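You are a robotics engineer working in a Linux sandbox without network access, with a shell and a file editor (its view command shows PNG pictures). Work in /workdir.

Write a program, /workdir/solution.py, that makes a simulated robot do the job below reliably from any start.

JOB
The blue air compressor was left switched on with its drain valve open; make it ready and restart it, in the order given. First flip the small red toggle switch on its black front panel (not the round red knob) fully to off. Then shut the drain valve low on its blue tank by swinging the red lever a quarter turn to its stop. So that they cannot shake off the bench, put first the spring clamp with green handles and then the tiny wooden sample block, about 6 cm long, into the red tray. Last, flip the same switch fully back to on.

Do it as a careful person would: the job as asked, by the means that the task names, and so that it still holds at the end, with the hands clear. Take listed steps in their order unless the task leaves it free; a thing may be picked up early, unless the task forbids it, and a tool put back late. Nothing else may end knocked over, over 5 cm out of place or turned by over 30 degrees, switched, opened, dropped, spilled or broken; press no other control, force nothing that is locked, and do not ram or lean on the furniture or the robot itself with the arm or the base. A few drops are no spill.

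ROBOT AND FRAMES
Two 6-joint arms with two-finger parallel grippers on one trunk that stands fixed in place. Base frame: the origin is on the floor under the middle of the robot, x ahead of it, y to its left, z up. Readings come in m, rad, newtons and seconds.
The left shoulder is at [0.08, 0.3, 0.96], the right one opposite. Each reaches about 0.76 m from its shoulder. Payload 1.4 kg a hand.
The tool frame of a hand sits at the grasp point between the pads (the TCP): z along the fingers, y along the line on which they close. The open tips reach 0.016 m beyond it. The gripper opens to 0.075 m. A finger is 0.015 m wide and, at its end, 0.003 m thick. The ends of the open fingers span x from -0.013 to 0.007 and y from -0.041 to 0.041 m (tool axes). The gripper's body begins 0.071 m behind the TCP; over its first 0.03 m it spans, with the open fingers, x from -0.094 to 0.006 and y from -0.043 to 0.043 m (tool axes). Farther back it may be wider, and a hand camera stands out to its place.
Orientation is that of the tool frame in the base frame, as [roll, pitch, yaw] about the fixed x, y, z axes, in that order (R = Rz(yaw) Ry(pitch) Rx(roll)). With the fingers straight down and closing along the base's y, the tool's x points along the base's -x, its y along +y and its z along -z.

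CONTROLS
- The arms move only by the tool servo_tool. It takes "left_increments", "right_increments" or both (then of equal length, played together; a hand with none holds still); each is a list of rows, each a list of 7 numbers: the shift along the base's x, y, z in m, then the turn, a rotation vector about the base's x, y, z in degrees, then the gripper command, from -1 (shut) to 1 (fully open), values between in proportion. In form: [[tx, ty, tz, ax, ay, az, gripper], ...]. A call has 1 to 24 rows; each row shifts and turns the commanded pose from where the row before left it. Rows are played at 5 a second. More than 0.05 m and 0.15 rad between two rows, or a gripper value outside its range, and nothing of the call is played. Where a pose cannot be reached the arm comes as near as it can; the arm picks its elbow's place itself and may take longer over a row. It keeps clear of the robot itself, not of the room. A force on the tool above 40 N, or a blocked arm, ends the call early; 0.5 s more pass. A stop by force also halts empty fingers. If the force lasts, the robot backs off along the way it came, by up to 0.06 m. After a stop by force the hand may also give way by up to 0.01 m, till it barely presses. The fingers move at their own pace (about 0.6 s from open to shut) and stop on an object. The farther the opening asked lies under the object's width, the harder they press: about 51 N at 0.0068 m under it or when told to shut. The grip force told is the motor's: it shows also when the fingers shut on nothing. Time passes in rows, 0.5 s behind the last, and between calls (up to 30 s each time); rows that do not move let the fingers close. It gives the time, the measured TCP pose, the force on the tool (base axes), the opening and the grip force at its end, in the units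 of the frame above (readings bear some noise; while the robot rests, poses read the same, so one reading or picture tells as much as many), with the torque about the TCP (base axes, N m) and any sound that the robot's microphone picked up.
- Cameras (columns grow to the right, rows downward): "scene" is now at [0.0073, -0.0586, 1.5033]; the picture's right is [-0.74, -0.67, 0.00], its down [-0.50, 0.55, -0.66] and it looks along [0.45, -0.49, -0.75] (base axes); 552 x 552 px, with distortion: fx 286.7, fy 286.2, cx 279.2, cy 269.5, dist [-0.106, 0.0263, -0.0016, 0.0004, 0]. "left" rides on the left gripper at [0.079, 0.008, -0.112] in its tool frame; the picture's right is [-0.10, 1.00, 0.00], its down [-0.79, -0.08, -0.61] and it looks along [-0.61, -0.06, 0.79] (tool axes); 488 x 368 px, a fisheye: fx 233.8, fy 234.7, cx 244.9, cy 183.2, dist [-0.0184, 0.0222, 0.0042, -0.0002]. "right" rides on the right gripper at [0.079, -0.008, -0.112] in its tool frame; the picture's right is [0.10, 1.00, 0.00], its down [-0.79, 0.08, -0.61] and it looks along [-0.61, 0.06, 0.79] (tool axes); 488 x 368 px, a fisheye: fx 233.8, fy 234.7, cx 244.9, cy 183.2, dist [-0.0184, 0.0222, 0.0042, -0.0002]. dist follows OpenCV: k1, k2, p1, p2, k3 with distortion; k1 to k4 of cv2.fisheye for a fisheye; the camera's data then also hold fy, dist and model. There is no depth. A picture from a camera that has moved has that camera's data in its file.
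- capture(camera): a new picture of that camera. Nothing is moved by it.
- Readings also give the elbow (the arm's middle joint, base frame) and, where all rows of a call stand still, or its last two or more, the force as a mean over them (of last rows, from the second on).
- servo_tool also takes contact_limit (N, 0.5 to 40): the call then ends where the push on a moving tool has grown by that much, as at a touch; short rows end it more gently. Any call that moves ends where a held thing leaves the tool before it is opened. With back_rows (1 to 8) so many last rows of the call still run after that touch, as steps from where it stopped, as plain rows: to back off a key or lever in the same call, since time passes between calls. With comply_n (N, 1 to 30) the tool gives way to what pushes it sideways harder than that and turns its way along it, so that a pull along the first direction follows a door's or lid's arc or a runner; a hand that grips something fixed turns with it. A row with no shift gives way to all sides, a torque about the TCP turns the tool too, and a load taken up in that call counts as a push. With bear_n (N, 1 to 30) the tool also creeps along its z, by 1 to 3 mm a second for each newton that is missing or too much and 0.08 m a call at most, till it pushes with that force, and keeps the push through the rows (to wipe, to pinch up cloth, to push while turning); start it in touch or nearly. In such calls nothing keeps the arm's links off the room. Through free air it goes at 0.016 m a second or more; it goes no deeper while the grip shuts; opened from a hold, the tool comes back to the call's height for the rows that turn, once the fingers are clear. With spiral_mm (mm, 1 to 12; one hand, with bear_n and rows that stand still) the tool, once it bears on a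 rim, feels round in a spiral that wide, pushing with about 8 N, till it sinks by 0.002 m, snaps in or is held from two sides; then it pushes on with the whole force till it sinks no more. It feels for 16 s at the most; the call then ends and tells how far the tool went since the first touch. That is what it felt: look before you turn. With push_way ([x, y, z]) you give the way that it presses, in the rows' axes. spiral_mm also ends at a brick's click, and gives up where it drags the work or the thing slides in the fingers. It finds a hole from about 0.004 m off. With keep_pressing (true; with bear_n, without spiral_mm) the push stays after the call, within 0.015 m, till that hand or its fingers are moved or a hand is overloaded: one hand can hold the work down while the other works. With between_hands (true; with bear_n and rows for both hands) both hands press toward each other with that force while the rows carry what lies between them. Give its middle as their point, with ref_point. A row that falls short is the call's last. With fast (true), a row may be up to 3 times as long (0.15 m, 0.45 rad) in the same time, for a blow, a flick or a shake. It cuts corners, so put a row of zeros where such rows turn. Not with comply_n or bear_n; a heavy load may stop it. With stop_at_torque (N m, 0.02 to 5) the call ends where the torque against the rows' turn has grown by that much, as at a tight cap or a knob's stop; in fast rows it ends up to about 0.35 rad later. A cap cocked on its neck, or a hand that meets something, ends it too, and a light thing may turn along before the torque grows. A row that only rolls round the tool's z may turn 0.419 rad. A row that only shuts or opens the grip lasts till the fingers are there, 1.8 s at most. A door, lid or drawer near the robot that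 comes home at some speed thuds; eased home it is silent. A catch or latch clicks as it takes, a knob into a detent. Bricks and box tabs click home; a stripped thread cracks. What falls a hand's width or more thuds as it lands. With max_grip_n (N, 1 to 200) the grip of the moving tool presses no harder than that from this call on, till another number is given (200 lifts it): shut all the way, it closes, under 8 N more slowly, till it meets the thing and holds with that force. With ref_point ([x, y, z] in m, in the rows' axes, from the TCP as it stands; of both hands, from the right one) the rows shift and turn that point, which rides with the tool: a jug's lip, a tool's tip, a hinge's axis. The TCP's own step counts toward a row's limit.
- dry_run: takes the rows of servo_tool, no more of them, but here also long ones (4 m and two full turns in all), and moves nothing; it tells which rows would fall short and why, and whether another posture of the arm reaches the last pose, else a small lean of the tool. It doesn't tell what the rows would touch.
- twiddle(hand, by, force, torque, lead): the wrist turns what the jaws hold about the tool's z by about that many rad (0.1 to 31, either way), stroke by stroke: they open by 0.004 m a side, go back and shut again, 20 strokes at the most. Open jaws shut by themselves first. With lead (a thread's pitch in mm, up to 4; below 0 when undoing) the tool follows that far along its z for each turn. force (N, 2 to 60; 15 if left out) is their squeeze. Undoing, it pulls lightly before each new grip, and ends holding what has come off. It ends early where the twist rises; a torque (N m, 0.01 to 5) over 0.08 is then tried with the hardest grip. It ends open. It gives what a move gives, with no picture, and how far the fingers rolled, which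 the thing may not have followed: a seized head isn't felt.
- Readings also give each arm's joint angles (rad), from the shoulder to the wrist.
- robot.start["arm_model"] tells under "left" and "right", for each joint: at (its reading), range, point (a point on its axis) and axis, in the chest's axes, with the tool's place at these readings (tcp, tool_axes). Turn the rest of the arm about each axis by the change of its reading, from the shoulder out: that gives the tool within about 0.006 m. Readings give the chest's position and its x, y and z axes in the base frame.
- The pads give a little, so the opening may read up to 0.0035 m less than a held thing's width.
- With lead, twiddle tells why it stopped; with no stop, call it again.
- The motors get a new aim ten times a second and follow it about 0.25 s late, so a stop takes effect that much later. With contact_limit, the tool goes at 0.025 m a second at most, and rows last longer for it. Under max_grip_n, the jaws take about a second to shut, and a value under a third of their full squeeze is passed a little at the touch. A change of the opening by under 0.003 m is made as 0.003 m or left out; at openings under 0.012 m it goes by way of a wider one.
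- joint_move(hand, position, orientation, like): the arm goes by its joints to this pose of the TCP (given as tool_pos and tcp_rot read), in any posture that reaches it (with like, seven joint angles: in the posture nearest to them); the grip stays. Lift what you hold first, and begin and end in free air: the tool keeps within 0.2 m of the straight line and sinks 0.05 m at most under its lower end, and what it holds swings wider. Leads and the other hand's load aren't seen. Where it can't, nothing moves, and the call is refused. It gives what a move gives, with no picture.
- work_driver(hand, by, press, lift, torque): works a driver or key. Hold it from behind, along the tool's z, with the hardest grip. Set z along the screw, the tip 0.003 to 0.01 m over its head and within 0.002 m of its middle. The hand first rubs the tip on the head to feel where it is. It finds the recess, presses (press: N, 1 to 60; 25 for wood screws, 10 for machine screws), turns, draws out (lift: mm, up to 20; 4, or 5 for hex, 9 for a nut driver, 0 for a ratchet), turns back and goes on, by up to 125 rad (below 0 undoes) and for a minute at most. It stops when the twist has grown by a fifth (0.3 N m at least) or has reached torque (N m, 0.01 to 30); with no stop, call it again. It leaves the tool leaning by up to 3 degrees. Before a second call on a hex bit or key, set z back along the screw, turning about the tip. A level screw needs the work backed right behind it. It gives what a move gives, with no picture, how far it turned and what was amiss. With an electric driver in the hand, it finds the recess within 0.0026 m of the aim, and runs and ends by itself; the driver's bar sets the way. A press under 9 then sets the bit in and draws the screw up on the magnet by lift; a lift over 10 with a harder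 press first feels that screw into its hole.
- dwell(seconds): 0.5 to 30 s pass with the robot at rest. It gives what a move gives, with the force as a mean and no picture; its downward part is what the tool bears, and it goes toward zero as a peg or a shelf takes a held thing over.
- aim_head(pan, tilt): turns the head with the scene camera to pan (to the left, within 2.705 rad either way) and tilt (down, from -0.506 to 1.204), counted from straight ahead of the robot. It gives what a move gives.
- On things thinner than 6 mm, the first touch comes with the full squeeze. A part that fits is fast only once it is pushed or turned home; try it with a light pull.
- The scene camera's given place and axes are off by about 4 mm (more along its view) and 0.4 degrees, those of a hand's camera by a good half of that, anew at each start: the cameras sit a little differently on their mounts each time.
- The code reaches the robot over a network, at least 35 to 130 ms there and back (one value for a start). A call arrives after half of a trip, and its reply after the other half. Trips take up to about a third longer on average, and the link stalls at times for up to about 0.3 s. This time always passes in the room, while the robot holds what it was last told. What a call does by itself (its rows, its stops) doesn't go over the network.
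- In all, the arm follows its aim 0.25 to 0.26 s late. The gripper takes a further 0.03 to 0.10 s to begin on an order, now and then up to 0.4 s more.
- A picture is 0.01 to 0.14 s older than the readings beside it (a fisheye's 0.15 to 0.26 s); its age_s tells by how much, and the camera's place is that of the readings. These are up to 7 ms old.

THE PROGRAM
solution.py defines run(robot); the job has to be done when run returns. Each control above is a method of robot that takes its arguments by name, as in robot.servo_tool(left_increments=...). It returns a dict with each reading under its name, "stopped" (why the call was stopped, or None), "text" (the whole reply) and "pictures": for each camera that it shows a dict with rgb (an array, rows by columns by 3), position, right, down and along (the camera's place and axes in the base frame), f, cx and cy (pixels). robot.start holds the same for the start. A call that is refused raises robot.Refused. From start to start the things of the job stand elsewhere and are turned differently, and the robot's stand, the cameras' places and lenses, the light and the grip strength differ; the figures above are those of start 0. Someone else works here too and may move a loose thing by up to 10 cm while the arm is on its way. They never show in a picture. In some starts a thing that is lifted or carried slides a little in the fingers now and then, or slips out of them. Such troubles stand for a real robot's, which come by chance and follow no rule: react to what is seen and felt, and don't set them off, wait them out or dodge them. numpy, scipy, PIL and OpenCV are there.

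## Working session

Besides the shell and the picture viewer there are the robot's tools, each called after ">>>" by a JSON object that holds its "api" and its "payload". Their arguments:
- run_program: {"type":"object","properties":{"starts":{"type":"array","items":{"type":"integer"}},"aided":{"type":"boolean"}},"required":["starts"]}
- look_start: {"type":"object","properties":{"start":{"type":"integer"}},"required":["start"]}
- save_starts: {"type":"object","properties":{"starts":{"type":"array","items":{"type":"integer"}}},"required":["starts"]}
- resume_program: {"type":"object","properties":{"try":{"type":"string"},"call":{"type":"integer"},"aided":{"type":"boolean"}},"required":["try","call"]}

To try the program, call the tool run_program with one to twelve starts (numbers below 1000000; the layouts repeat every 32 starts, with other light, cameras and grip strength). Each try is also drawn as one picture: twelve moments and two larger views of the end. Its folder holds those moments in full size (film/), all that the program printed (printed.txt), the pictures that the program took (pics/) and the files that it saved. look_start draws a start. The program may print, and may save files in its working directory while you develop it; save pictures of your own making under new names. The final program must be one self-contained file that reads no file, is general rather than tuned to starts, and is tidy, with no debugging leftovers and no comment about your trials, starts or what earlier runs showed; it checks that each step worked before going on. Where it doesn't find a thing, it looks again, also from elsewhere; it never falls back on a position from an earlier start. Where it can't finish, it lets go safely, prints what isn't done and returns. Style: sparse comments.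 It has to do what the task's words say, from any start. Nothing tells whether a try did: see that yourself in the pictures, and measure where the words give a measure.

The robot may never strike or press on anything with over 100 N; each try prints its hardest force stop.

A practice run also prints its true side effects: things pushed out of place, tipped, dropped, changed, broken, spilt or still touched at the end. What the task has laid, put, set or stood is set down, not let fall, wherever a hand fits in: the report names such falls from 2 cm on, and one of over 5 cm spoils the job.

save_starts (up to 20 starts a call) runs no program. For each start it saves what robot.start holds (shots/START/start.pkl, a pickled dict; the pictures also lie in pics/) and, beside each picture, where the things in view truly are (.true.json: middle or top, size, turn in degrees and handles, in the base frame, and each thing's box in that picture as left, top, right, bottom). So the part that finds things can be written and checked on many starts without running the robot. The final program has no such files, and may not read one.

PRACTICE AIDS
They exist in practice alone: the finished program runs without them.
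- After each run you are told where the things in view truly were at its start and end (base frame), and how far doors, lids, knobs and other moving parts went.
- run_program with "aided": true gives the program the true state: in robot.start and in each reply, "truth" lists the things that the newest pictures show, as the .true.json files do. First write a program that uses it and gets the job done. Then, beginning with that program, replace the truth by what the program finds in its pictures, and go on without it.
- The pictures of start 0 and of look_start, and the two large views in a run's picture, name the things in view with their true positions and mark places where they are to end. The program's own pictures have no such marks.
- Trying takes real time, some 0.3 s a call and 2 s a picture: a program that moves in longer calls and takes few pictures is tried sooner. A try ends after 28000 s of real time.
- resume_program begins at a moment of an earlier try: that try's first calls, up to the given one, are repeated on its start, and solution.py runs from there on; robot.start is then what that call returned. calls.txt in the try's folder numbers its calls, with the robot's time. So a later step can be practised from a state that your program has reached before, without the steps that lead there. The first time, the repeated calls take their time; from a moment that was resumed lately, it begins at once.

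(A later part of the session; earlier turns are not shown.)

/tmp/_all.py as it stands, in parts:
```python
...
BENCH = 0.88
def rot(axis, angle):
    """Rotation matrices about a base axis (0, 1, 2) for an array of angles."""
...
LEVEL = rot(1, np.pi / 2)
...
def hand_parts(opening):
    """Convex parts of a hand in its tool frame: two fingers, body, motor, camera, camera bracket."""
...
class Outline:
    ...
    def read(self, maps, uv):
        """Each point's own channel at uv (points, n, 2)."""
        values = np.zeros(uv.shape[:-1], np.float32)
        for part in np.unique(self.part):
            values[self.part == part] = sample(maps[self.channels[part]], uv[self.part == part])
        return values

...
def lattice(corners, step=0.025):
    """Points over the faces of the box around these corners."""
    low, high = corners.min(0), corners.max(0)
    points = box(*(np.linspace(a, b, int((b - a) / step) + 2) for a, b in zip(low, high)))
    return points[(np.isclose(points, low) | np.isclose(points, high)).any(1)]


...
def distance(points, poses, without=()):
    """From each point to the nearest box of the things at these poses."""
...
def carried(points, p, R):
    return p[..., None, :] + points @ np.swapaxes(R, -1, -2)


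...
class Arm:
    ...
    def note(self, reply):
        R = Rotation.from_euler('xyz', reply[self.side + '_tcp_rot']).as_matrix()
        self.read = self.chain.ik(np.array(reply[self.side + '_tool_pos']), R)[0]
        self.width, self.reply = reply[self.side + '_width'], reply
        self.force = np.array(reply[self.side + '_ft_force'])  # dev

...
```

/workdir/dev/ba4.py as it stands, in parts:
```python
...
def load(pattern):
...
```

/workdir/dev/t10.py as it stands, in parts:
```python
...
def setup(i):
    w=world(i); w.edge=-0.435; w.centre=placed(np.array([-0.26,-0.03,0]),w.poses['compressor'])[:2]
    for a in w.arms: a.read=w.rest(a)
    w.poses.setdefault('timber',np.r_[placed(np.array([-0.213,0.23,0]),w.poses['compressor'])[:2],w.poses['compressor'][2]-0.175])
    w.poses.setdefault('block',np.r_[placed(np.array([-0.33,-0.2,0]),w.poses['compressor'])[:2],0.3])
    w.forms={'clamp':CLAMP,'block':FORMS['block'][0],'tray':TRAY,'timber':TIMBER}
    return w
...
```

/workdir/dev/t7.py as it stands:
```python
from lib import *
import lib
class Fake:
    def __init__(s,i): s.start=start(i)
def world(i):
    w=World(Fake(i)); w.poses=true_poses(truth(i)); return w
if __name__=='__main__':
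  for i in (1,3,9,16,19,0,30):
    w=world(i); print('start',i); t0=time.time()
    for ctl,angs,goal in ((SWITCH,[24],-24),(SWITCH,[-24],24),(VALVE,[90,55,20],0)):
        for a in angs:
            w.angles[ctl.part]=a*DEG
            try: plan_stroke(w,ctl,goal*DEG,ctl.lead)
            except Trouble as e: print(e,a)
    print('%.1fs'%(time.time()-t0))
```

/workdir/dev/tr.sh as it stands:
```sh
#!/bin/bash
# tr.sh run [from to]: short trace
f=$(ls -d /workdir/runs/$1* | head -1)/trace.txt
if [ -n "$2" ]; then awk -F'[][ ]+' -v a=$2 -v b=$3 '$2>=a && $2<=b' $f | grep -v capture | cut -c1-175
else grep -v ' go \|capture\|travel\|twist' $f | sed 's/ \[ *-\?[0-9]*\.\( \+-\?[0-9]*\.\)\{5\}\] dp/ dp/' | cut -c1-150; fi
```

```bash
cd /workdir && dev/tr.sh 030_start136 36 62 | cut -c1-165; echo; dev/tr.sh 030_start152 33 53 | cut -c1-165; grep "spot\|panel" runs/030_start152/trace.txt | head -8 | cut -c1-150
```

```text
[ 36  65.5]   go l 0 [ 0.2  1.6 -0.3] 0.2 deg moved [  97.   68.  167.  -39.  197. -240.] lag [ -0.  14. -13.  -1.  -2.  -9.]
[ 38  66.5] panel left [ -9. -11.   2. -42.  -5.  41.] dp [-1. -6. 15.] angles [-24.4  89.9] true -24.0 90.0 [0.9 1.  0.9 0.9 1.  0.5 0.7] [1. 1.]
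[ 39  67.8]   go l 0 [0.6 0.1 1. ] 0.3 deg moved [   7.  121. -214.   88.  -22.   -4.] lag [  4.  11. -10.  11.  -2.  -8.]
[ 41  68.8] panel left [ -7. -10.   1. -41.  -1.  41.] dp [-1. -6. 15.] angles [-27.9  90. ] true -24.0 90.0 [1.  1.  1.  0.6 0.8 0.8 0.6] [1. 1.]
[ 42  70.0]   go l 0 [-0.2  0.4 -0. ] 0.4 deg moved [  2.  28. -52.  31.  -1.  -5.] lag [  4.  14. -10.   5.  -1.  -2.]
[ 43  71.0]   go l 0 [0.5 0.9 0.2] 0.2 deg moved [  5.  25. -45.  19.   6.   4.] lag [ 2. 14. -8.  3.  3.  6.]
[ 44  73.0]   go l 0 [ 0.2 -0.3  0.1] 0.3 deg moved [  10.  109. -198.   85.    7.    1.] lag [ 4. 12. -4.  2.  7. 11.]
[ 45  73.9]   go l 0 [ 0.3  0.9 -0.3] 0.5 deg moved [ 3. -3.  2.  4.  6. 12.] lag [  2. -13.   8. -13.   4.   4.]
[ 46  75.4] pinched 0.0526 force [ 2.2 -1.2  0.1]
[ 47  76.4]   twist 0.047 width 0.0526 lag [-1.  2. -7.  3. -0. 49.] [-9.5  3.8  0.2]
[ 48  77.3]   twist 0.050 width 0.0526 lag [-1.  7. -5. -0.  2. 51.] [-6.7  2.6 -0.1]
[ 49  78.3]   twist 0.054 width 0.0526 lag [-1. 11. -4.  1.  1. 53.] [-11.2   5.5   0.7]
[ 50  79.6]   twist 0.059 width 0.0526 lag [-4. 13. -1. -1. -4. 55.] [-18.9   9.1   0.3]
[ 51  80.7]   twist 0.072 width 0.0526 lag [ -4.  14.  -6.   8. -12.  64.] [-15.2   7.2   2.1]
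[ 52  81.6]   twist 0.063 width 0.0526 lag [ -3.  -6.  26. -16.  -8.  61.] [ 5.  -1.3  1.1]
[ 55  85.8]   go l 0 [ 1.9  1.  20.6] 4.5 deg moved [ -38. -329.  585. -310.  -39.  -39.] lag [-7. 10.  4. 48. -4. 22.]
[ 56  87.6]   go l 0 [ 0.9 -0.7 -1.9] 0.4 deg moved [  55.  -77.  269. -171.  181. -476.] lag [  4. -21.  15. -12.   7.  -8.]
[ 58  88.6] panel left [ -7. -12.  -4. -27.  -5.  37.] dp [-0. -5. 15.] angles [-25.1  60.7] true -24.0 61.1 [1.  1.  0.9 0.9 0.9 0.7 0.7] [1. 1.]
[ 58  88.6] stroke valve left from 61: cost 3.70 ypr [-10.  12. -94.] sw 0 lead 59 turn 23 open 0.071 gaps [ 3. 18. 19.]
[ 58  88.6]  travel left 2 cost 1.21 margin 0.000
[ 59  90.7]   go l 0 [-0.5 -0.4 -1.8] 0.3 deg moved [ 28.  -6.  19. -36. 126. 135.] lag [  3. -24.  10.  -0.   4.   2.]
[ 61  91.8] panel left [ -7.  -9.  -2. -37.  -5.  39.] dp [-0. -5. 14.] angles [-27.6  59.4] true -24.0 61.1 [1.  1.  0.9 0.9 0.9 0.7 0.6] [1. 1.]
[ 62  93.0]   go l 0 [ 0.6 -0.3  4. ] 0.8 deg moved [  13.   99. -192.   87.   11.   -2.] lag [ 3. 15. -9. 13.  2. -4.]

[ 33  59.5] panel left [  2.   7.   6.  -7. -16.  47.] dp [ 2.  4. -9.] angles [-24.3  89.9] true -24.0 90.0 [0.9 1.  0.8 1.  0.9 0.4 0.7] [1. 1.]
[ 33  59.5] stroke valve right from 90: cost 4.83 ypr [   0.   12. -100.] sw 1 lead 80 turn 46 open 0.073 gaps [ 4. 10. 13.]
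[ 33  59.5]  travel left 4 cost 0.31 margin 0.013
[ 35  67.4]   go l 0 [-3.  -0.9  0.8] 0.4 deg moved [ 1192. -1413.   821.   874.   527.  1455.] lag [-0. -9.  5.  2.  3.  8.]
[ 35  67.4]  travel right 3 cost 2.50 margin 0.000
[ 37  75.3]   go r 0 [-2.3  3.8  2.1] 0.4 deg moved [ 1343.  1519.  -807.  -695.   566. -1625.] lag [-4. 15. -8. -4. -5.  3.]
[ 39  76.4] panel right [ 12.  -3.   6. -76.   8.  -2.] dp [-2.  7. 14.] angles [-23.9  89.5] true -24.0 90.0 [0.8 1.  0.9 0.9 1.  0.5 0.4] [1. 1.]
[ 40  77.8]   go r 0 [ 0.8 -2.   2.8] 0.3 deg moved [ -54.  170. -315.  215.  -43.   -2.] lag [-2. 17. -8.  7. -6.  4.]
[ 42  78.9] panel right [ 10.  -4.   5. -67.   4.  -2.] dp [-0.  8. 13.] angles [-23.6  89.5] true -24.0 90.0 [0.8 1.  1.  0.8 0.9 0.4 0.3] [1. 1.]
[ 43  81.4]   go r 0 [-0.6 -0.4 -3.2] 0.6 deg moved [  27. -140.  259. -109.   24.    2.] lag [  4. -15.   0.  -3.   7.   8.]
[ 43  81.4] stroke valve left from 90: cost 5.27 ypr [ -10.    8. -100.] sw 0 lead 81 turn 29 open 0.073 gaps [ 5. 12.  8.]
[ 43  81.4]  travel right 4 cost 2.71 margin 0.000
[ 45  89.4]   go r 0 [-1.1  2.8  2.5] 0.6 deg moved [-1199. -1536.   857.   646.  -541.  1626.] lag [-10.  -2.   0.   7. -14.   1.]
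[ 45  89.4]  travel left 3 cost 0.54 margin 0.011
[ 47  96.7]   go l 0 [-0.3 -1.5  1.2] 0.9 deg moved [-1087.  1529.  -728.  -897.  -323. -1791.] lag [ 0.  9. -5.  7. -2.  0.]
[ 49  97.7] panel left [13.  6. -3. 11.  3. 40.] dp [ 4.  7. -7.] angles [-27.8  90.4] true -24.0 90.0 [0.9 1.  0.9 0.9 1.  0.8 0.6] [1. 1.]
[ 50  99.0]   go l 0 [-1.1  0.2 -5.2] 0.4 deg moved [  -8.   74. -115.   56.  -30.    7.] lag [ -1.  11. -15.  15.  -2.   5.]
[ 51  99.9]   go l 1 [ 1.1 -0.8  0.8] 0.4 deg moved [  1.  -1. -24.  25.   3.   1.] lag [ -1. -20.   0.  -5.  -3.   5.]
[ 53 101.0] panel left [12.  6. -2. 15.  3. 36.] dp [ 4.  7. -8.] angles [-29.3  90.4] true -24.0 90.0 [0.9 1.  1.  0.6 0.9 0.9 0.6] [1. 1.]
[ 10  19.5] spot tray [0.88 0.73 0.   0.  ] off -4 6 -0
[ 10  19.5] spot timber [0.74 0.74 0.   0.  ] off -2 9 1
[ 10  19.5] spot timber [0. 0. 0. 0.] 
[ 10  19.5] spot clamp [0.89 0.   0.   0.  ] off -5 4 0
[ 10  19.5] spot block [1. 1. 0. 0.] off -4 4 0
[ 14  38.8] panel left [  2.   3.   3.   8. -16.  35.] dp [ 2.  4. -7.] angles [27.7 88.5] true 23.9 90.0 [ 1.   1.   0.9  1.   0.9 -0.   0.7] [1. 1.]
[ 17  41.1] panel left [ -1.   5.   5.  -1. -20.  46.] dp [ 1.  3. -8.] angles [28.9 90.5] true 23.9 90.0 [ 1.   1.   0.8  1.  -0.   0.6  0.6] [1. 1.]
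[ 33  59.5] panel left [  2.   7.   6.  -7. -16.  47.] dp [ 2.  4. -9.] angles [-24.3  89.9] true -24.0 90.0 [0.9 1.  0.8 1.  0.9 0.4 0.7] [1. 1.]
```

```bash
cd /workdir && grep -n -B9 -A3 "BLOCKED\|STOPPED" runs/030_start144/trace.txt | grep -v capture | cut -c1-170 | head -40; echo; dev/tr.sh 030_start158 | grep -i "clamp\|berth\|down" | cut -c1-150
```

```text
116-[113 178.2]   go r 0 [-0.4 -1.7 -0.6] 0.5 deg moved [  1.  54. -78. 127.  -4.  -5.] lag [-1.  8. -7.  4. -9. -1.]
117-[114 179.6]   go r 0 [ 0.9 -0.   4.8] 0.6 deg moved [  -2.  -11.   98. -102.   -8.    6.] lag [  1. -11.   9.  -4.  -6.   5.]
118-[115 180.7]   go r 0 [ 0.5  0.3 -0.4] 0.3 deg moved [  3.   5.  12. -12.   5.   0.] lag [ 2. 11.  2.  5.  4.  3.]
119-[117 183.1] gripped clamp 0.0409 [1. 0. 0.] [1.  0.7 2.2]
120-[118 184.9]   go r 0 [-0.3 -0.5 -5.5] 0.8 deg moved [  -0. -191.    0.    4.    2.    1.] lag [  1. -25.  -4.   0.  -2.  -3.]
121-[118 184.9] lifted clamp 0.0409
122-[118 184.9] berth [-0.    -0.015  0.   ] 1.65
123-[118 184.9]  travel right 3 cost 0.43 margin 0.017
124-[119 190.1]    ! servo_tool {'stopped in row 4 (right hand)': 'the held thing left the tool; the commanded pose is now the measured one'} stopped in row 4 (right hand
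125:[119 190.1] STOPPED stopped in row 4 (right hand): the held thing left the tool; the commanded pose is now the measured one
126-[120 190.9]  travel right 3 cost 0.13 margin 0.040
127-[121 195.8]   go r 0 [ 0.3 -0.7 -4. ] 0.8 deg moved [-1255.  -906.   933.  -569.  -123.  -266.] lag [-1.  3.  3. -6. -1. -1.]
--
180-[161 313.7] look block right 1.15 []  marks 0 [ -3.  -1.   7. -33. -29.  85.] dp [ 0.  4. -2.] change [ 1. -1.  3.] off 4 4 -5
181-[162 315.4]   go r 0 [-1.1 -0.5 -4.4] 0.6 deg moved [  35.  283. -237.  290.   60.  -15.] lag [  3.   7. -10.   4.   8.  -4.]
182-[163 316.4]   go r 1 [0.7 0.8 2.4] 0.7 deg moved [  2. -17.  -9.   5.   4.  -1.] lag [ 2. -6. -9.  6.  7. -3.]
183-[164 317.4]   go r 2 [ 0.3  0.6 -0.7] 0.3 deg moved [-1. 16. -5.  6. -2. -1.] lag [ 2.  4. -3.  2.  8. -2.]
184-[165 318.7]   go r 0 [0.3 0.3 1.3] 0.2 deg moved [ -1.  18.  73. -96.   1.  -3.] lag [ 2.  7.  3. -4.  8.  1.]
185-[166 319.7]   go r 0 [0.6 0.8 0.1] 0.2 deg moved [ 0.  0.  4. -8. -1.  2.] lag [ 3.  7.  5. -3. 10.  5.]
186-[168 322.1] gripped block 0.0597 [1. 2. 0.] [0.7 1.5 0.2]
187-[169 324.5]    ! servo_tool {'stopped in row 7 (right hand)': 'the held thing left the tool; the commanded pose is now the measured one'} stopped in row 7 (right hand
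188:[169 324.5] STOPPED stopped in row 7 (right hand): the held thing left the tool; the commanded pose is now the measured one
189-[169 324.5] lifted block 0.0
190-[170 325.4]  travel right 3 cost 0.21 margin 0.025
191-[172 333.3]   go r 0 [ 0.1  0.1 -3.7] 0.6 deg moved [-1364.  -344.    51.  -886.   -66.  1918.] lag [ -3.   7. -13.  -2.  -0.   8.]

[ 10  20.3] spot clamp [0.94 0.94 0.   0.  ] off -3 2 -1
[106 153.3] spot clamp [0.93 0.93 0.   0.  ] off -3 2 -1
[106 153.3] carry clamp left cost 4.67 pick 0.38 lay inf (best 1.31) lean -24 tilt 0 width 0.041  RELAY
[109 169.9] look clamp left 1.02 []  marks 6 dp [ 1. -1.  8.] change [ 6. -1. -0.] off 3 1 -1
[113 174.8] look clamp left 0.89 []  marks 6 dp [ 4. -8.  1.] change [-7.  0.  1.] off -4 2 -1
[118 181.1] gripped clamp 0.0439 [-5. -0. -4.] [0.1 0.3 0. ]
[119 183.1] lifted clamp 0.0439
[123 191.5] down 0.0439 [-1. -1. -5.] [ 0.8 -1.   3.3]
[128 197.2] look clamp left 0.99 []  marks 6 dp [-2.  0.  4.] change [-4. -3. -1.] off 2 6 -1
[128 197.2] carry clamp right cost 2.37 pick 0.80 lay 1.57 (best 1.31) lean -8 tilt -11 width 0.041  
[134 221.2] look clamp right 1.10 []  marks 5 dp [-3.  1.  5.] change [-4.  0.  0.] off -2 6 -1
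[138 225.7] look clamp right 1.11 []  marks 0 dp [-2.  2.  3.] change [1. 0. 0.] off -0 6 -1
[145 234.1] gripped clamp 0.0439 [-0.  1.  2.] [2.3 1.8 1.8]
[146 236.1] lifted clamp 0.0439
[146 236.1] berth [0.022 0.003 3.403] 1.76
[149 243.3] berth [0.022 0.003 3.403] 2.34
[155 253.6] down 0.0428 [-0.  2. -1.] [4.  0.5 1.6]
[160 259.0] look clamp right 0.91 []  marks 6 dp [-3.  2. 11.] change [ 1.  1. -1.] off -3 8 -1
[165 271.4] spot clamp [0. 0. 0. 0.] 
[178 316.1] berth [-0.022 -0.063  0.   ] 0.59
[183 320.7] look clamp NOT SEEN 0.15
[183 320.7] berth [-0.022 -0.063  0.   ] 0.60
[188 328.5] down 0.0289 [-2. -1.  2.] [-8.8 -1.2  0.8]
```

```bash
cd /workdir && cat dev/t61.py | head -40; cat dev/parts/10_kin.py | sed -n 1,75p; grep "stroke valve" runs/030_start136/trace.txt | cut -c1-150
```

```text
# panel fit from a large unknown joint error
from ba4 import *
import re
k,n,scale=int(sys.argv[1]),int(sys.argv[2]),float(sys.argv[3])
rng=np.random.default_rng(k); res=[]
for d in sorted(glob.glob('/workdir/runs/02[3-9]*'))[k::n]:
    data=load(d)
    errs={}
    for l in open(d+'/trace.txt'):
        m=re.search(r'^\[\s*(\d+).*panel (\w+) \[(.*?)\] dp',l)
        if m: errs[int(m.group(1))]=np.array(m.group(3).split(),float)/1000
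    for j,e in enumerate(data):
        if j%2: continue
        call=int(e['tag'].split(':')[1]); et=errs[call]
        if e['tag']=='027_start42:13': et=errs[16]
        class R: start=start(e['start']%32 if e['start']>71 else e['start'])
        w=World(R); a=w.arms[e['side']=='right']; a.width=e['width']
        delta=rng.normal(size=6)*a.DOUBT*scale
        if e['tag']=='027_start42:13': delta=et
        a.read=e['read']+et-delta
        def look():
            def at(err):
                p,Rr=a.chain.fk(a.read+err); return e['cam'].moved(p+Rr@e['cam'].p,Rr@e['cam'].R)
            return at
        a.look=look; w.poses['compressor']=e['T']+rng.normal(size=3)*[.006,.006,.012]; w.angles=np.array(e['ang'])+rng.normal(size=2)*[0,.1]
        t=time.time(); read=w.look_at_panel(a); da=(w.angles-e['ang'])/DEG
        dp=(a.pose()[0]-a.chain.fk(e['read']+et)[0])*1000
        ok=read.all() and abs(da[0])<9 and abs(da[1])<3.5 and abs(dp[2])<6
        res.append(0 if ok else 1 if not read.any() else 2)
        if not ok or e['tag']=='027_start42:13': print(e['tag'],read,np.round(da),np.round(dp),np.round(delta*1000),'%.1fs'%(time.time()-t))
print(np.bincount(res,minlength=3))
def rot(axis, angle):
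    """Rotation matrices about a base axis (0, 1, 2) for an array of angles."""
    angle = np.asarray(angle, float)
    c, s = np.cos(angle), np.sin(angle)
    i, j = (axis + 1) % 3, (axis + 2) % 3
    R = np.zeros(angle.shape + (3, 3))
    R[..., axis, axis] = 1
    R[..., i, i], R[..., i, j], R[..., j, i], R[..., j, j] = c, -s, s, c
    return R


def apply(R, v):
    return np.einsum('...ij,...j->...i', R, v)


def wrap(a, period=2 * np.pi):
    return (a + period / 2) % period - period / 2


LEVEL = rot(1, np.pi / 2)


def tool_rot(yaw, pitch, roll=0.0):
    """Fingers along `yaw`, `pitch` below the horizon; at roll 0 the camera is under them."""
    return rot(2, yaw) @ rot(1, pitch) @ LEVEL @ rot(2, roll)


class Chain:
    """Closed-form kinematics. Angles: pan, shoulder, elbow, wrist pitch, wrist yaw, roll."""

    def __init__(self, model, chest):
        moving = [i for i, (lo, hi) in enumerate(model['range']) if hi > lo]
        point = np.array(model['point'])[moving] + chest
        axis = np.array(model['axis'])[moving]
        tcp, R = np.array(model['tcp']) + chest, np.array(model['tool_axes']).T
        wrist = point[5] + axis[5] * ((point[4] - point[5]) @ axis[5])
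        self.base = np.r_[point[0, :2], point[1, 2]]
        self.links = np.linalg.norm(np.diff([self.base, *point[1:4], wrist], axis=0), axis=1)
        self.offset = R.T @ (tcp - wrist)
        q = self.ik(tcp, R)[0]
        side = rot(2, q[0])[:, 1]
        own = [UP, side, side, side, (rot(2, q[0]) @ rot(1, q[1:4].sum()))[:, 0], R[:, 2]]
        sign = np.sign((axis * own).sum(1))
        span = np.array(model['range'])[moving] - np.array(model['at'])[moving][:, None]
        self.low, self.high = np.sort(q[:, None] + sign[:, None] * span, axis=1).T
        self.low[2] = 0.0

    def ik(self, p, R):
        """Joint angles, and how far the pose lies beyond the stretched arm."""
        a1, a2, a3, a4 = self.links
        w = p - apply(R, self.offset) - self.base
        pan = np.arctan2(w[..., 1], w[..., 0])
        M = rot(2, -pan) @ R
        lean = np.arctan2(M[..., 0, 2], M[..., 2, 2]) % (2 * np.pi)
        yaw = -np.arcsin(np.clip(M[..., 1, 2], -1, 1))
        roll = np.arctan2(M[..., 1, 0], M[..., 1, 1])
        r = np.hypot(w[..., 0], w[..., 1]) - a1 - a4 * np.sin(lean)
        h = w[..., 2] - a4 * np.cos(lean)
        d = np.hypot(r, h)
        elbow = np.arccos(np.clip((d * d - a2 * a2 - a3 * a3) / (2 * a2 * a3), -1, 1))
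        shoulder = np.arctan2(r, h) - np.arctan2(a3 * np.sin(elbow), a2 + a3 * np.cos(elbow))
        return np.stack([pan, shoulder, elbow, lean - shoulder - elbow, yaw, roll], -1), d - a2 - a3

    def joints(self, q):
        """Places of shoulder, elbow and the two wrist joints."""
        lean = np.cumsum(q[..., 1:4], -1)
        r = self.links[0] + np.cumsum(self.links[1:] * np.sin(lean), -1)
        h = np.cumsum(self.links[1:] * np.cos(lean), -1)
        r = np.concatenate([np.full_like(r[..., :1], self.links[0]), r], -1)
        h = np.concatenate([np.zeros_like(h[..., :1]), h], -1)
        return self.base + np.stack([r * np.cos(q[..., :1]), r * np.sin(q[..., :1]), h], -1)

    def fk(self, q):
        R = rot(2, q[..., 0]) @ rot(1, q[..., 1:4].sum(-1)) @ rot(0, q[..., 4]) @ rot(2, q[..., 5])
        return self.joints(q)[..., 3, :] + apply(R, self.offset), R
[ 35  61.5] stroke valve left from 88: cost 4.58 ypr [  -5.   12. -100.] sw 0 lead 79 turn 34 open 0.073 gaps [ 4. 14. 13.]
[ 58  88.6] stroke valve left from 61: cost 3.70 ypr [-10.  12. -94.] sw 0 lead 59 turn 23 open 0.071 gaps [ 3. 18. 19.]
```

```bash
cd /workdir/dev && cat > /tmp/g.py <<'EOF'
import sys; sys.path.insert(0,'/workdir/dev')
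from t10 import *
run,side,a,b=sys.argv[1],sys.argv[2],int(sys.argv[3]),int(sys.argv[4]); err=np.array(eval(sys.argv[5]))/1000
log=pickle.load(open('/workdir/runs/%s/log.pkl'%run,'rb')); w=setup(int(run.split('start')[1])%32); arm=w.arms[side=='right']; arm.error=err
pose=w.poses['compressor']; F=rot(2,pose[2])
for n in range(a,b+1):
    name,kw,r=log[n-1]
    if side+'_tool_pos' not in r: continue
    arm.note(r); p,R=arm.pose()
    out=[]
    for k,part in enumerate(hand_parts(arm.width)):
        P=carried(lattice(part,0.006) if k>1 else part,p,R); g=distance(P,{'tray':w.poses['tray']}); out.append('%.0f'%(g.min()*1000))
    cam=carried(hand_parts(arm.width)[4],p,R)
    print(n,'tcp',np.round((p-[*pose[:2],BENCH])@F*1000),'ypr',np.round(Rotation.from_matrix(F.T@R@LEVEL.T).as_euler('ZYX',degrees=True)),'el %.2f'%arm.read[2],'w%.0f'%(arm.width*1000),'gaps',out,'cam',np.round((cam[cam[:,2].argmin()]-[*pose[:2],BENCH])@F*1000),len(kw.get(side+'_increments',[])))
EOF
python /tmp/g.py 030_start136 left 45 56 "[-7,-10,1,-41,-1,41]"; python /tmp/g.py 030_start152 right 38 43 "[10,-4,5,-67,4,-2]";python /tmp/g.py 030_start152 left 57 66 "[12,6,-2,15,3,36]"; python - <<'EOF'
import sys; sys.path.insert(0,'/workdir/dev')
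from t10 import *
w=setup(24); print(w.arms[0].chain.links,w.arms[0].chain.offset,w.poses['compressor'])
EOF
```

```text
45 tcp [  6. -64.  71.] ypr [  -4.   12. -100.] el 0.62 w73 gaps ['18', '78', '20', '45', '29', '34'] cam [-107. -133.   89.] 2
46 tcp [  6. -64.  73.] ypr [  -4.   12. -100.] el 0.62 w53 gaps ['21', '69', '20', '45', '30', '35'] cam [-107. -133.   90.] 1
47 tcp [  6. -68.  73.] ypr [ -2.  12. -96.] el 0.58 w53 gaps ['18', '67', '17', '41', '26', '33'] cam [-106. -139.   87.] 2
48 tcp [  6. -70.  73.] ypr [ -1.  13. -90.] el 0.54 w53 gaps ['19', '65', '17', '39', '20', '31'] cam [-106. -142.   80.] 2
49 tcp [  6. -72.  72.] ypr [  0.  13. -85.] el 0.49 w53 gaps ['20', '63', '16', '38', '10', '25'] cam [-106. -172.   70.] 2
50 tcp [  7. -73.  72.] ypr [  1.  13. -79.] el 0.43 w53 gaps ['21', '61', '16', '38', '0', '18'] cam [-106. -173.   60.] 2
51 tcp [  7. -76.  71.] ypr [  2.  13. -74.] el 0.37 w53 gaps ['20', '59', '14', '35', '-1', '12'] cam [-107. -174.   51.] 2
52 tcp [  7. -78.  65.] ypr [  4.  13. -67.] el 0.25 w53 gaps ['19', '53', '10', '32', '-4', '6'] cam [-106. -173.   36.] 2
53 tcp [  9. -79.  72.] ypr [  4.  12. -68.] el 0.21 w53 gaps ['21', '59', '12', '33', '-4', '5'] cam [-104. -174.   41.] 1
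54 tcp [  8. -78.  65.] ypr [  4.  13. -67.] el 0.22 w71 gaps ['21', '62', '11', '32', '-4', '5'] cam [-105. -174.   36.] 1
55 tcp [-34. -80.  96.] ypr [  4.  10. -71.] el 0.80 w71 gaps ['16', '78', '15', '43', '39', '42'] cam [-145. -178.   66.] 9
56 tcp [-47. -62.  81.] ypr [  -4.   12. -100.] el 1.07 w71 gaps ['16', '74', '20', '48', '50', '44'] cam [-160. -131.   99.] 6
38 tcp [-67. -48. 100.] ypr [  2.   8. -98.] el 0.95 w75 gaps ['25', '94', '30', '58', '55', '54'] cam [-174. -126.  109.] 0
40 tcp [-26. -59.  81.] ypr [   1.   12. -100.] el 0.63 w75 gaps ['14', '80', '17', '43', '47', '42'] cam [-134. -136.   99.] 3
41 tcp [-26. -59.  82.] ypr [   1.   12. -100.] el 0.63 w75 gaps ['14', '81', '17', '44', '48', '43'] cam [-133. -136.  100.] 0
43 tcp [-56. -60.  85.] ypr [   1.   12. -100.] el 0.89 w75 gaps ['13', '79', '16', '44', '57', '47'] cam [-163. -137.  104.] 8
57 tcp [ -5. -56.  71.] ypr [  -9.    8. -100.] el 0.58 w73 gaps ['32', '76', '35', '61', '25', '28'] cam [-125. -115.   81.] 2
58 tcp [ -5. -56.  70.] ypr [  -9.    8. -100.] el 0.59 w53 gaps ['34', '67', '35', '62', '25', '27'] cam [-125. -114.   80.] 1
59 tcp [ -7. -60.  70.] ypr [ -8.   9. -96.] el 0.56 w53 gaps ['31', '63', '33', '58', '26', '25'] cam [-126. -120.   77.] 2
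60 tcp [ -7. -61.  69.] ypr [ -7.  10. -91.] el 0.53 w53 gaps ['33', '60', '34', '58', '23', '22'] cam [-126. -122.   71.] 2
61 tcp [ -6. -64.  68.] ypr [ -6.  11. -84.] el 0.44 w53 gaps ['32', '57', '32', '56', '20', '19'] cam [-129. -152.   62.] 2
62 tcp [ -6. -65.  67.] ypr [ -5.  12. -78.] el 0.38 w53 gaps ['32', '53', '32', '55', '19', '13'] cam [-129. -151.   51.] 2
63 tcp [ -7. -67.  66.] ypr [ -3.  12. -73.] el 0.30 w52 gaps ['30', '50', '29', '52', '18', '11'] cam [-129. -153.   44.] 2
64 tcp [ -7. -67.  66.] ypr [ -3.  13. -73.] el 0.29 w52 gaps ['30', '50', '29', '52', '17', '11'] cam [-129. -153.   44.] 1
65 tcp [ -6. -66.  67.] ypr [ -3.  13. -73.] el 0.28 w70 gaps ['33', '59', '30', '53', '17', '12'] cam [-128. -152.   45.] 1
66 tcp [-51. -65.  73.] ypr [ -3.  13. -73.] el 0.82 w70 gaps ['33', '57', '31', '57', '23', '18'] cam [-173. -150.   51.] 10
[0.02  0.264 0.252 0.074] [0.044 0.    0.166] [ 0.745  0.02  -0.   ]
```

```bash
cd /workdir; ls; wc -l dev/parts/*
```

```text
dev
pics
runs
shots
solution.py
start0
   16 dev/parts/00_head.py
   75 dev/parts/10_kin.py
  134 dev/parts/20_shapes.py
  316 dev/parts/30_vision.py
   80 dev/parts/40_room.py
  238 dev/parts/50_arm.py
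  265 dev/parts/60_world.py
  149 dev/parts/70_controls.py
  344 dev/parts/80_carry.py
   28 dev/parts/90_run.py
 1645 total
```

```bash
cd /workdir; cat dev/parts/70_controls.py
```

```text
# The arms are too soft to push switch or lever over, but they twist well: each is pinched and turned about its axis.

class Control(NamedTuple):
    name: str
    part: int
    ends: tuple
    slack: float  # how near to an end it must be seen
    snaps: bool
    pivot: np.ndarray
    axis: tuple
    points: tuple  # where the handle points at angle 0
    radius: float  # where it is pinched
    size: tuple  # its length and width between the pads
    pad: float  # how far beyond the TCP the pads take it
    lead: float  # how far the jaws may be turned ahead of it
    box: tuple
    pitches: range
    rolls: range


SWITCH = Control('switch', 0, (-SWITCH_THROW, SWITCH_THROW), 12 * DEG, True, SWITCH_PIVOT, (0, 1, 0), (-1, 0, 0),
                 0.016, (0.02, 0.007), 0.008, 27 * DEG, PADDLE_BOX, range(-20, 21, 2), range(-95, -84, 5))
VALVE = Control('valve', 1, (0.0, np.pi / 2), 4 * DEG, False, VALVE_PIVOT, (-1, 0, 0), (0, -1, 0),
                0.0185, (0.05, 0.0124), 0.006, 82 * DEG, LEVER_BOX, range(8, 33, 4), range(-112, -69, 6))
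STAND_OFF = 0.055


def plan_stroke(world, control, goal, most_lead, blocked):
    """The arm, opening, turning axis and poses (p, R) of the best stroke toward `goal`, unlike those that were blocked."""
    pose, angle = world.poses['compressor'], np.clip(world.angles[control.part], *control.ends)
    frame, pivot = rot(2, pose[2]), placed(control.pivot, pose)
    along = frame @ Rotation.from_rotvec(angle * np.array(control.axis)).apply(control.points)
    axis = frame @ control.axis * (1 if goal > np.mean(control.ends) else -1)
    yaw, pitch, roll, swivel = np.array(list(itertools.product(
        range(-35, 26, 5), control.pitches, control.rolls, (0, 1)))).T
    R = frame @ tool_rot(yaw * DEG, pitch * DEG, roll * DEG)
    lead = wrap(np.arctan2(-R[..., 1] @ along, R[..., 1] @ np.cross(axis, along)) - 0.7, np.pi) + 0.7
    askew = np.abs(R[..., 1] @ axis)
    keep = (lead > 0) & (lead < most_lead) & (askew < 0.37)
    dislike = 3 * askew ** 2 + (yaw * DEG) ** 2 + 0.2 * swivel
    dislike += sum(short(Rotation.from_matrix(R @ other.T).magnitude(), 0.25) for other in blocked)
    R, lead, swivel, dislike = (values[keep, None] for values in (R, lead, swivel, dislike))
    openings = np.minimum(0.074, np.c_[np.sin(lead), np.cos(lead)] @ control.size + 0.022)
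    turns = np.arange(0, abs(goal - angle) + 0.27, 0.1)
    if control.snaps:  # the squeeze draws the paddle in line with the jaws, and it goes the last bit by itself
        dislike = dislike + 10 * np.maximum(abs(goal - angle) - 0.15 - turns - lead, 0) + turns
    else:
        dislike = dislike + 3 * (turns[-1] - turns)
    swing = Rotation.from_rotvec(turns[:, None] * axis).as_matrix()
    # The handle can swivel between the pads, which lets the fingers keep their heading.
    heading = apply(np.swapaxes(swing @ R, -1, -2), R[..., 2])
    R = swing @ R @ rot(1, swivel * np.arctan2(heading[..., 0], heading[..., 2]))
    p = pivot + control.radius * swing @ along - R @ [-0.002, 0, control.pad]
    best = (np.inf,)
    for arm in world.arms:
        q, spare = arm.solve(p, R)[0], arm.solve(*shifted(p, R, pose, world.seen_from.get(arm, pose)))[1]
        back, spare_back = arm.solve(p - STAND_OFF * R[..., 2], R)
        fine = np.cumprod((spare > 0.03) & (spare_back > 0.03), 1) > 0
        fingers, rest, height = np.min([arm.gaps(j[fine], openings.max(), world.poses, [control.box])
                                        for j in (q, (q + back) / 2, back)], 0)
        cost = np.full(fine.shape, np.inf)
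        cost[fine] = np.where((fingers > 0) & (rest > 0.004) & (height > 0.006), 0, np.inf)
        cost[fine] += 3 * short(rest, 0.025) + 3 * short(height, 0.022) + 2 * short(fingers, 0.006) + short(spare[fine], 0.2)
        cost = np.maximum.accumulate(cost, 1) + dislike
        cost[:, :2] = np.inf
        k, last = np.unravel_index(cost.argmin(), cost.shape)
        if cost[k, last] < best[0]:
            opening = openings[k]  # dev
            best = cost[k, last], arm, openings[k], axis, p[k, :last + 1], R[k, :last + 1]
            note = 'stroke %s %s from %.0f: cost %.2f ypr %s sw %d lead %.0f turn %.0f open %.3f gaps %s' % (control.name, arm.side, angle / DEG, cost[k, last], np.round(Rotation.from_matrix(frame.T @ R[k, 0] @ LEVEL.T).as_euler('ZYX', degrees=True)), swivel[k, 0], lead[k, 0] / DEG, turns[last] / DEG, opening, np.round(np.min(arm.gaps(q[k, :last + 1], opening, world.poses, [control.box]), 1) * 1000))  # dev
    if best[0] == np.inf:
        raise Trouble('the %s is out of reach' % control.name)
    trace(note)  # dev
    return best[1:]


def twist(arm, stroke, axis, limit):
    """Takes a pinched handle through the stroke's joint angles. True if it would not follow."""
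    start = arm.read - stroke[0]
    for before, q in zip(stroke, stroke[1:]):
        moved = arm.play([start + q + np.clip(q - before, -1.3 * arm.FRICTION, 1.3 * arm.FRICTION)], step=0.02)
        behind = Rotation.from_matrix(arm.chain.fk(arm.aim)[1] @ arm.chain.fk(arm.read)[1].T).as_rotvec() @ axis
        trace('  twist %.3f' % behind, 'width', arm.width, 'lag', np.round((arm.aim - arm.read) * 1000), arm.force)  # dev
        if behind > limit or not moved:
            return True
    return False


def set_control(world, control, goal):
    """Turns a control to one of its ends, stroke by stroke, until the hand camera shows it there."""
    twist_limit, most_lead, blocked = 0.125, control.lead, []
    for _ in range(14):
        if control.snaps and abs(world.angles[control.part] - goal) < control.slack:
            world.angles[control.part] = -goal
        angle, planned = world.angles[control.part], world.poses['compressor']
        arm, opening, axis, places, axes = plan_stroke(world, control, goal, most_lead, blocked)

        def joints(back=0.0):
            p, R = shifted(places, axes, planned, world.poses['compressor'])
            return arm.solve(p - back * R[..., 2], R)[0]

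        def inspect():
            for back in (0.0, 0.03, -0.02):
                if back:
                    arm.go(joints(STAND_OFF + back)[0])
                if world.look_at_panel(arm)[control.part]:
                    return world.angles[control.part]
            raise Trouble('the %s cannot be made out' % control.name)

        world.employ(arm)
        arm.set_grip(opening)
        arm.travel(joints(STAND_OFF)[0], world.poses)
        if abs(inspect() - angle) > 0.3:
            if abs(world.angles[control.part] - goal) < control.slack:
                return
            continue
        free = arm.go(joints(0.031)[0], within=0.005)
        world.look_at_panel(arm)
        in_reach = arm.solve(*shifted(places[0], axes[0], planned, world.poses['compressor']))[1] > -0.15
        if not (free and in_reach and arm.close_in(lambda back: joints(back)[0])):
            arm.draw_back(0.03)
            blocked.append(axes[0])
            continue
        arm.open_to(0.0, max_grip_n=200)
        trace('pinched', arm.width, 'force', arm.force)  # dev
        first = arm.pose()[1]
        stalled = arm.width > 0.003 and twist(arm, joints(), axis, twist_limit)
        turned = Rotation.from_matrix(arm.pose()[1] @ first.T).as_rotvec() @ axis
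        arm.play([arm.read])
        arm.open_to(min(arm.width + 0.018, opening))
        if control.snaps:
            arm.draw_back(0.006)
            arm.press(4.5 * np.sign(goal) * UP)
            trace('pressed', np.round((arm.aim - arm.read) * 1000), arm.force)  # dev
            arm.set_grip(opening)
            arm.play([arm.read])
        arm.draw_back(0.045)
        arm.recover()
        arm.go(joints(STAND_OFF)[0])
        world.angles[control.part] = goal if control.snaps else max(angle - turned, goal)
        left = (inspect() - goal) * np.sign(np.mean(control.ends) - goal)
        # A long stroke may end just short of the stop; a short one is turned well past it.
        if left < (control.slack if control.snaps or abs(angle - goal) < 0.2 else 0.5 * DEG):
            return
        twist_limit = min(twist_limit + 0.03 * stalled, 0.2)
        most_lead = max(most_lead - 0.15 * control.snaps, 0.15)
    raise Trouble('the %s did not get to its stop' % control.name)
```

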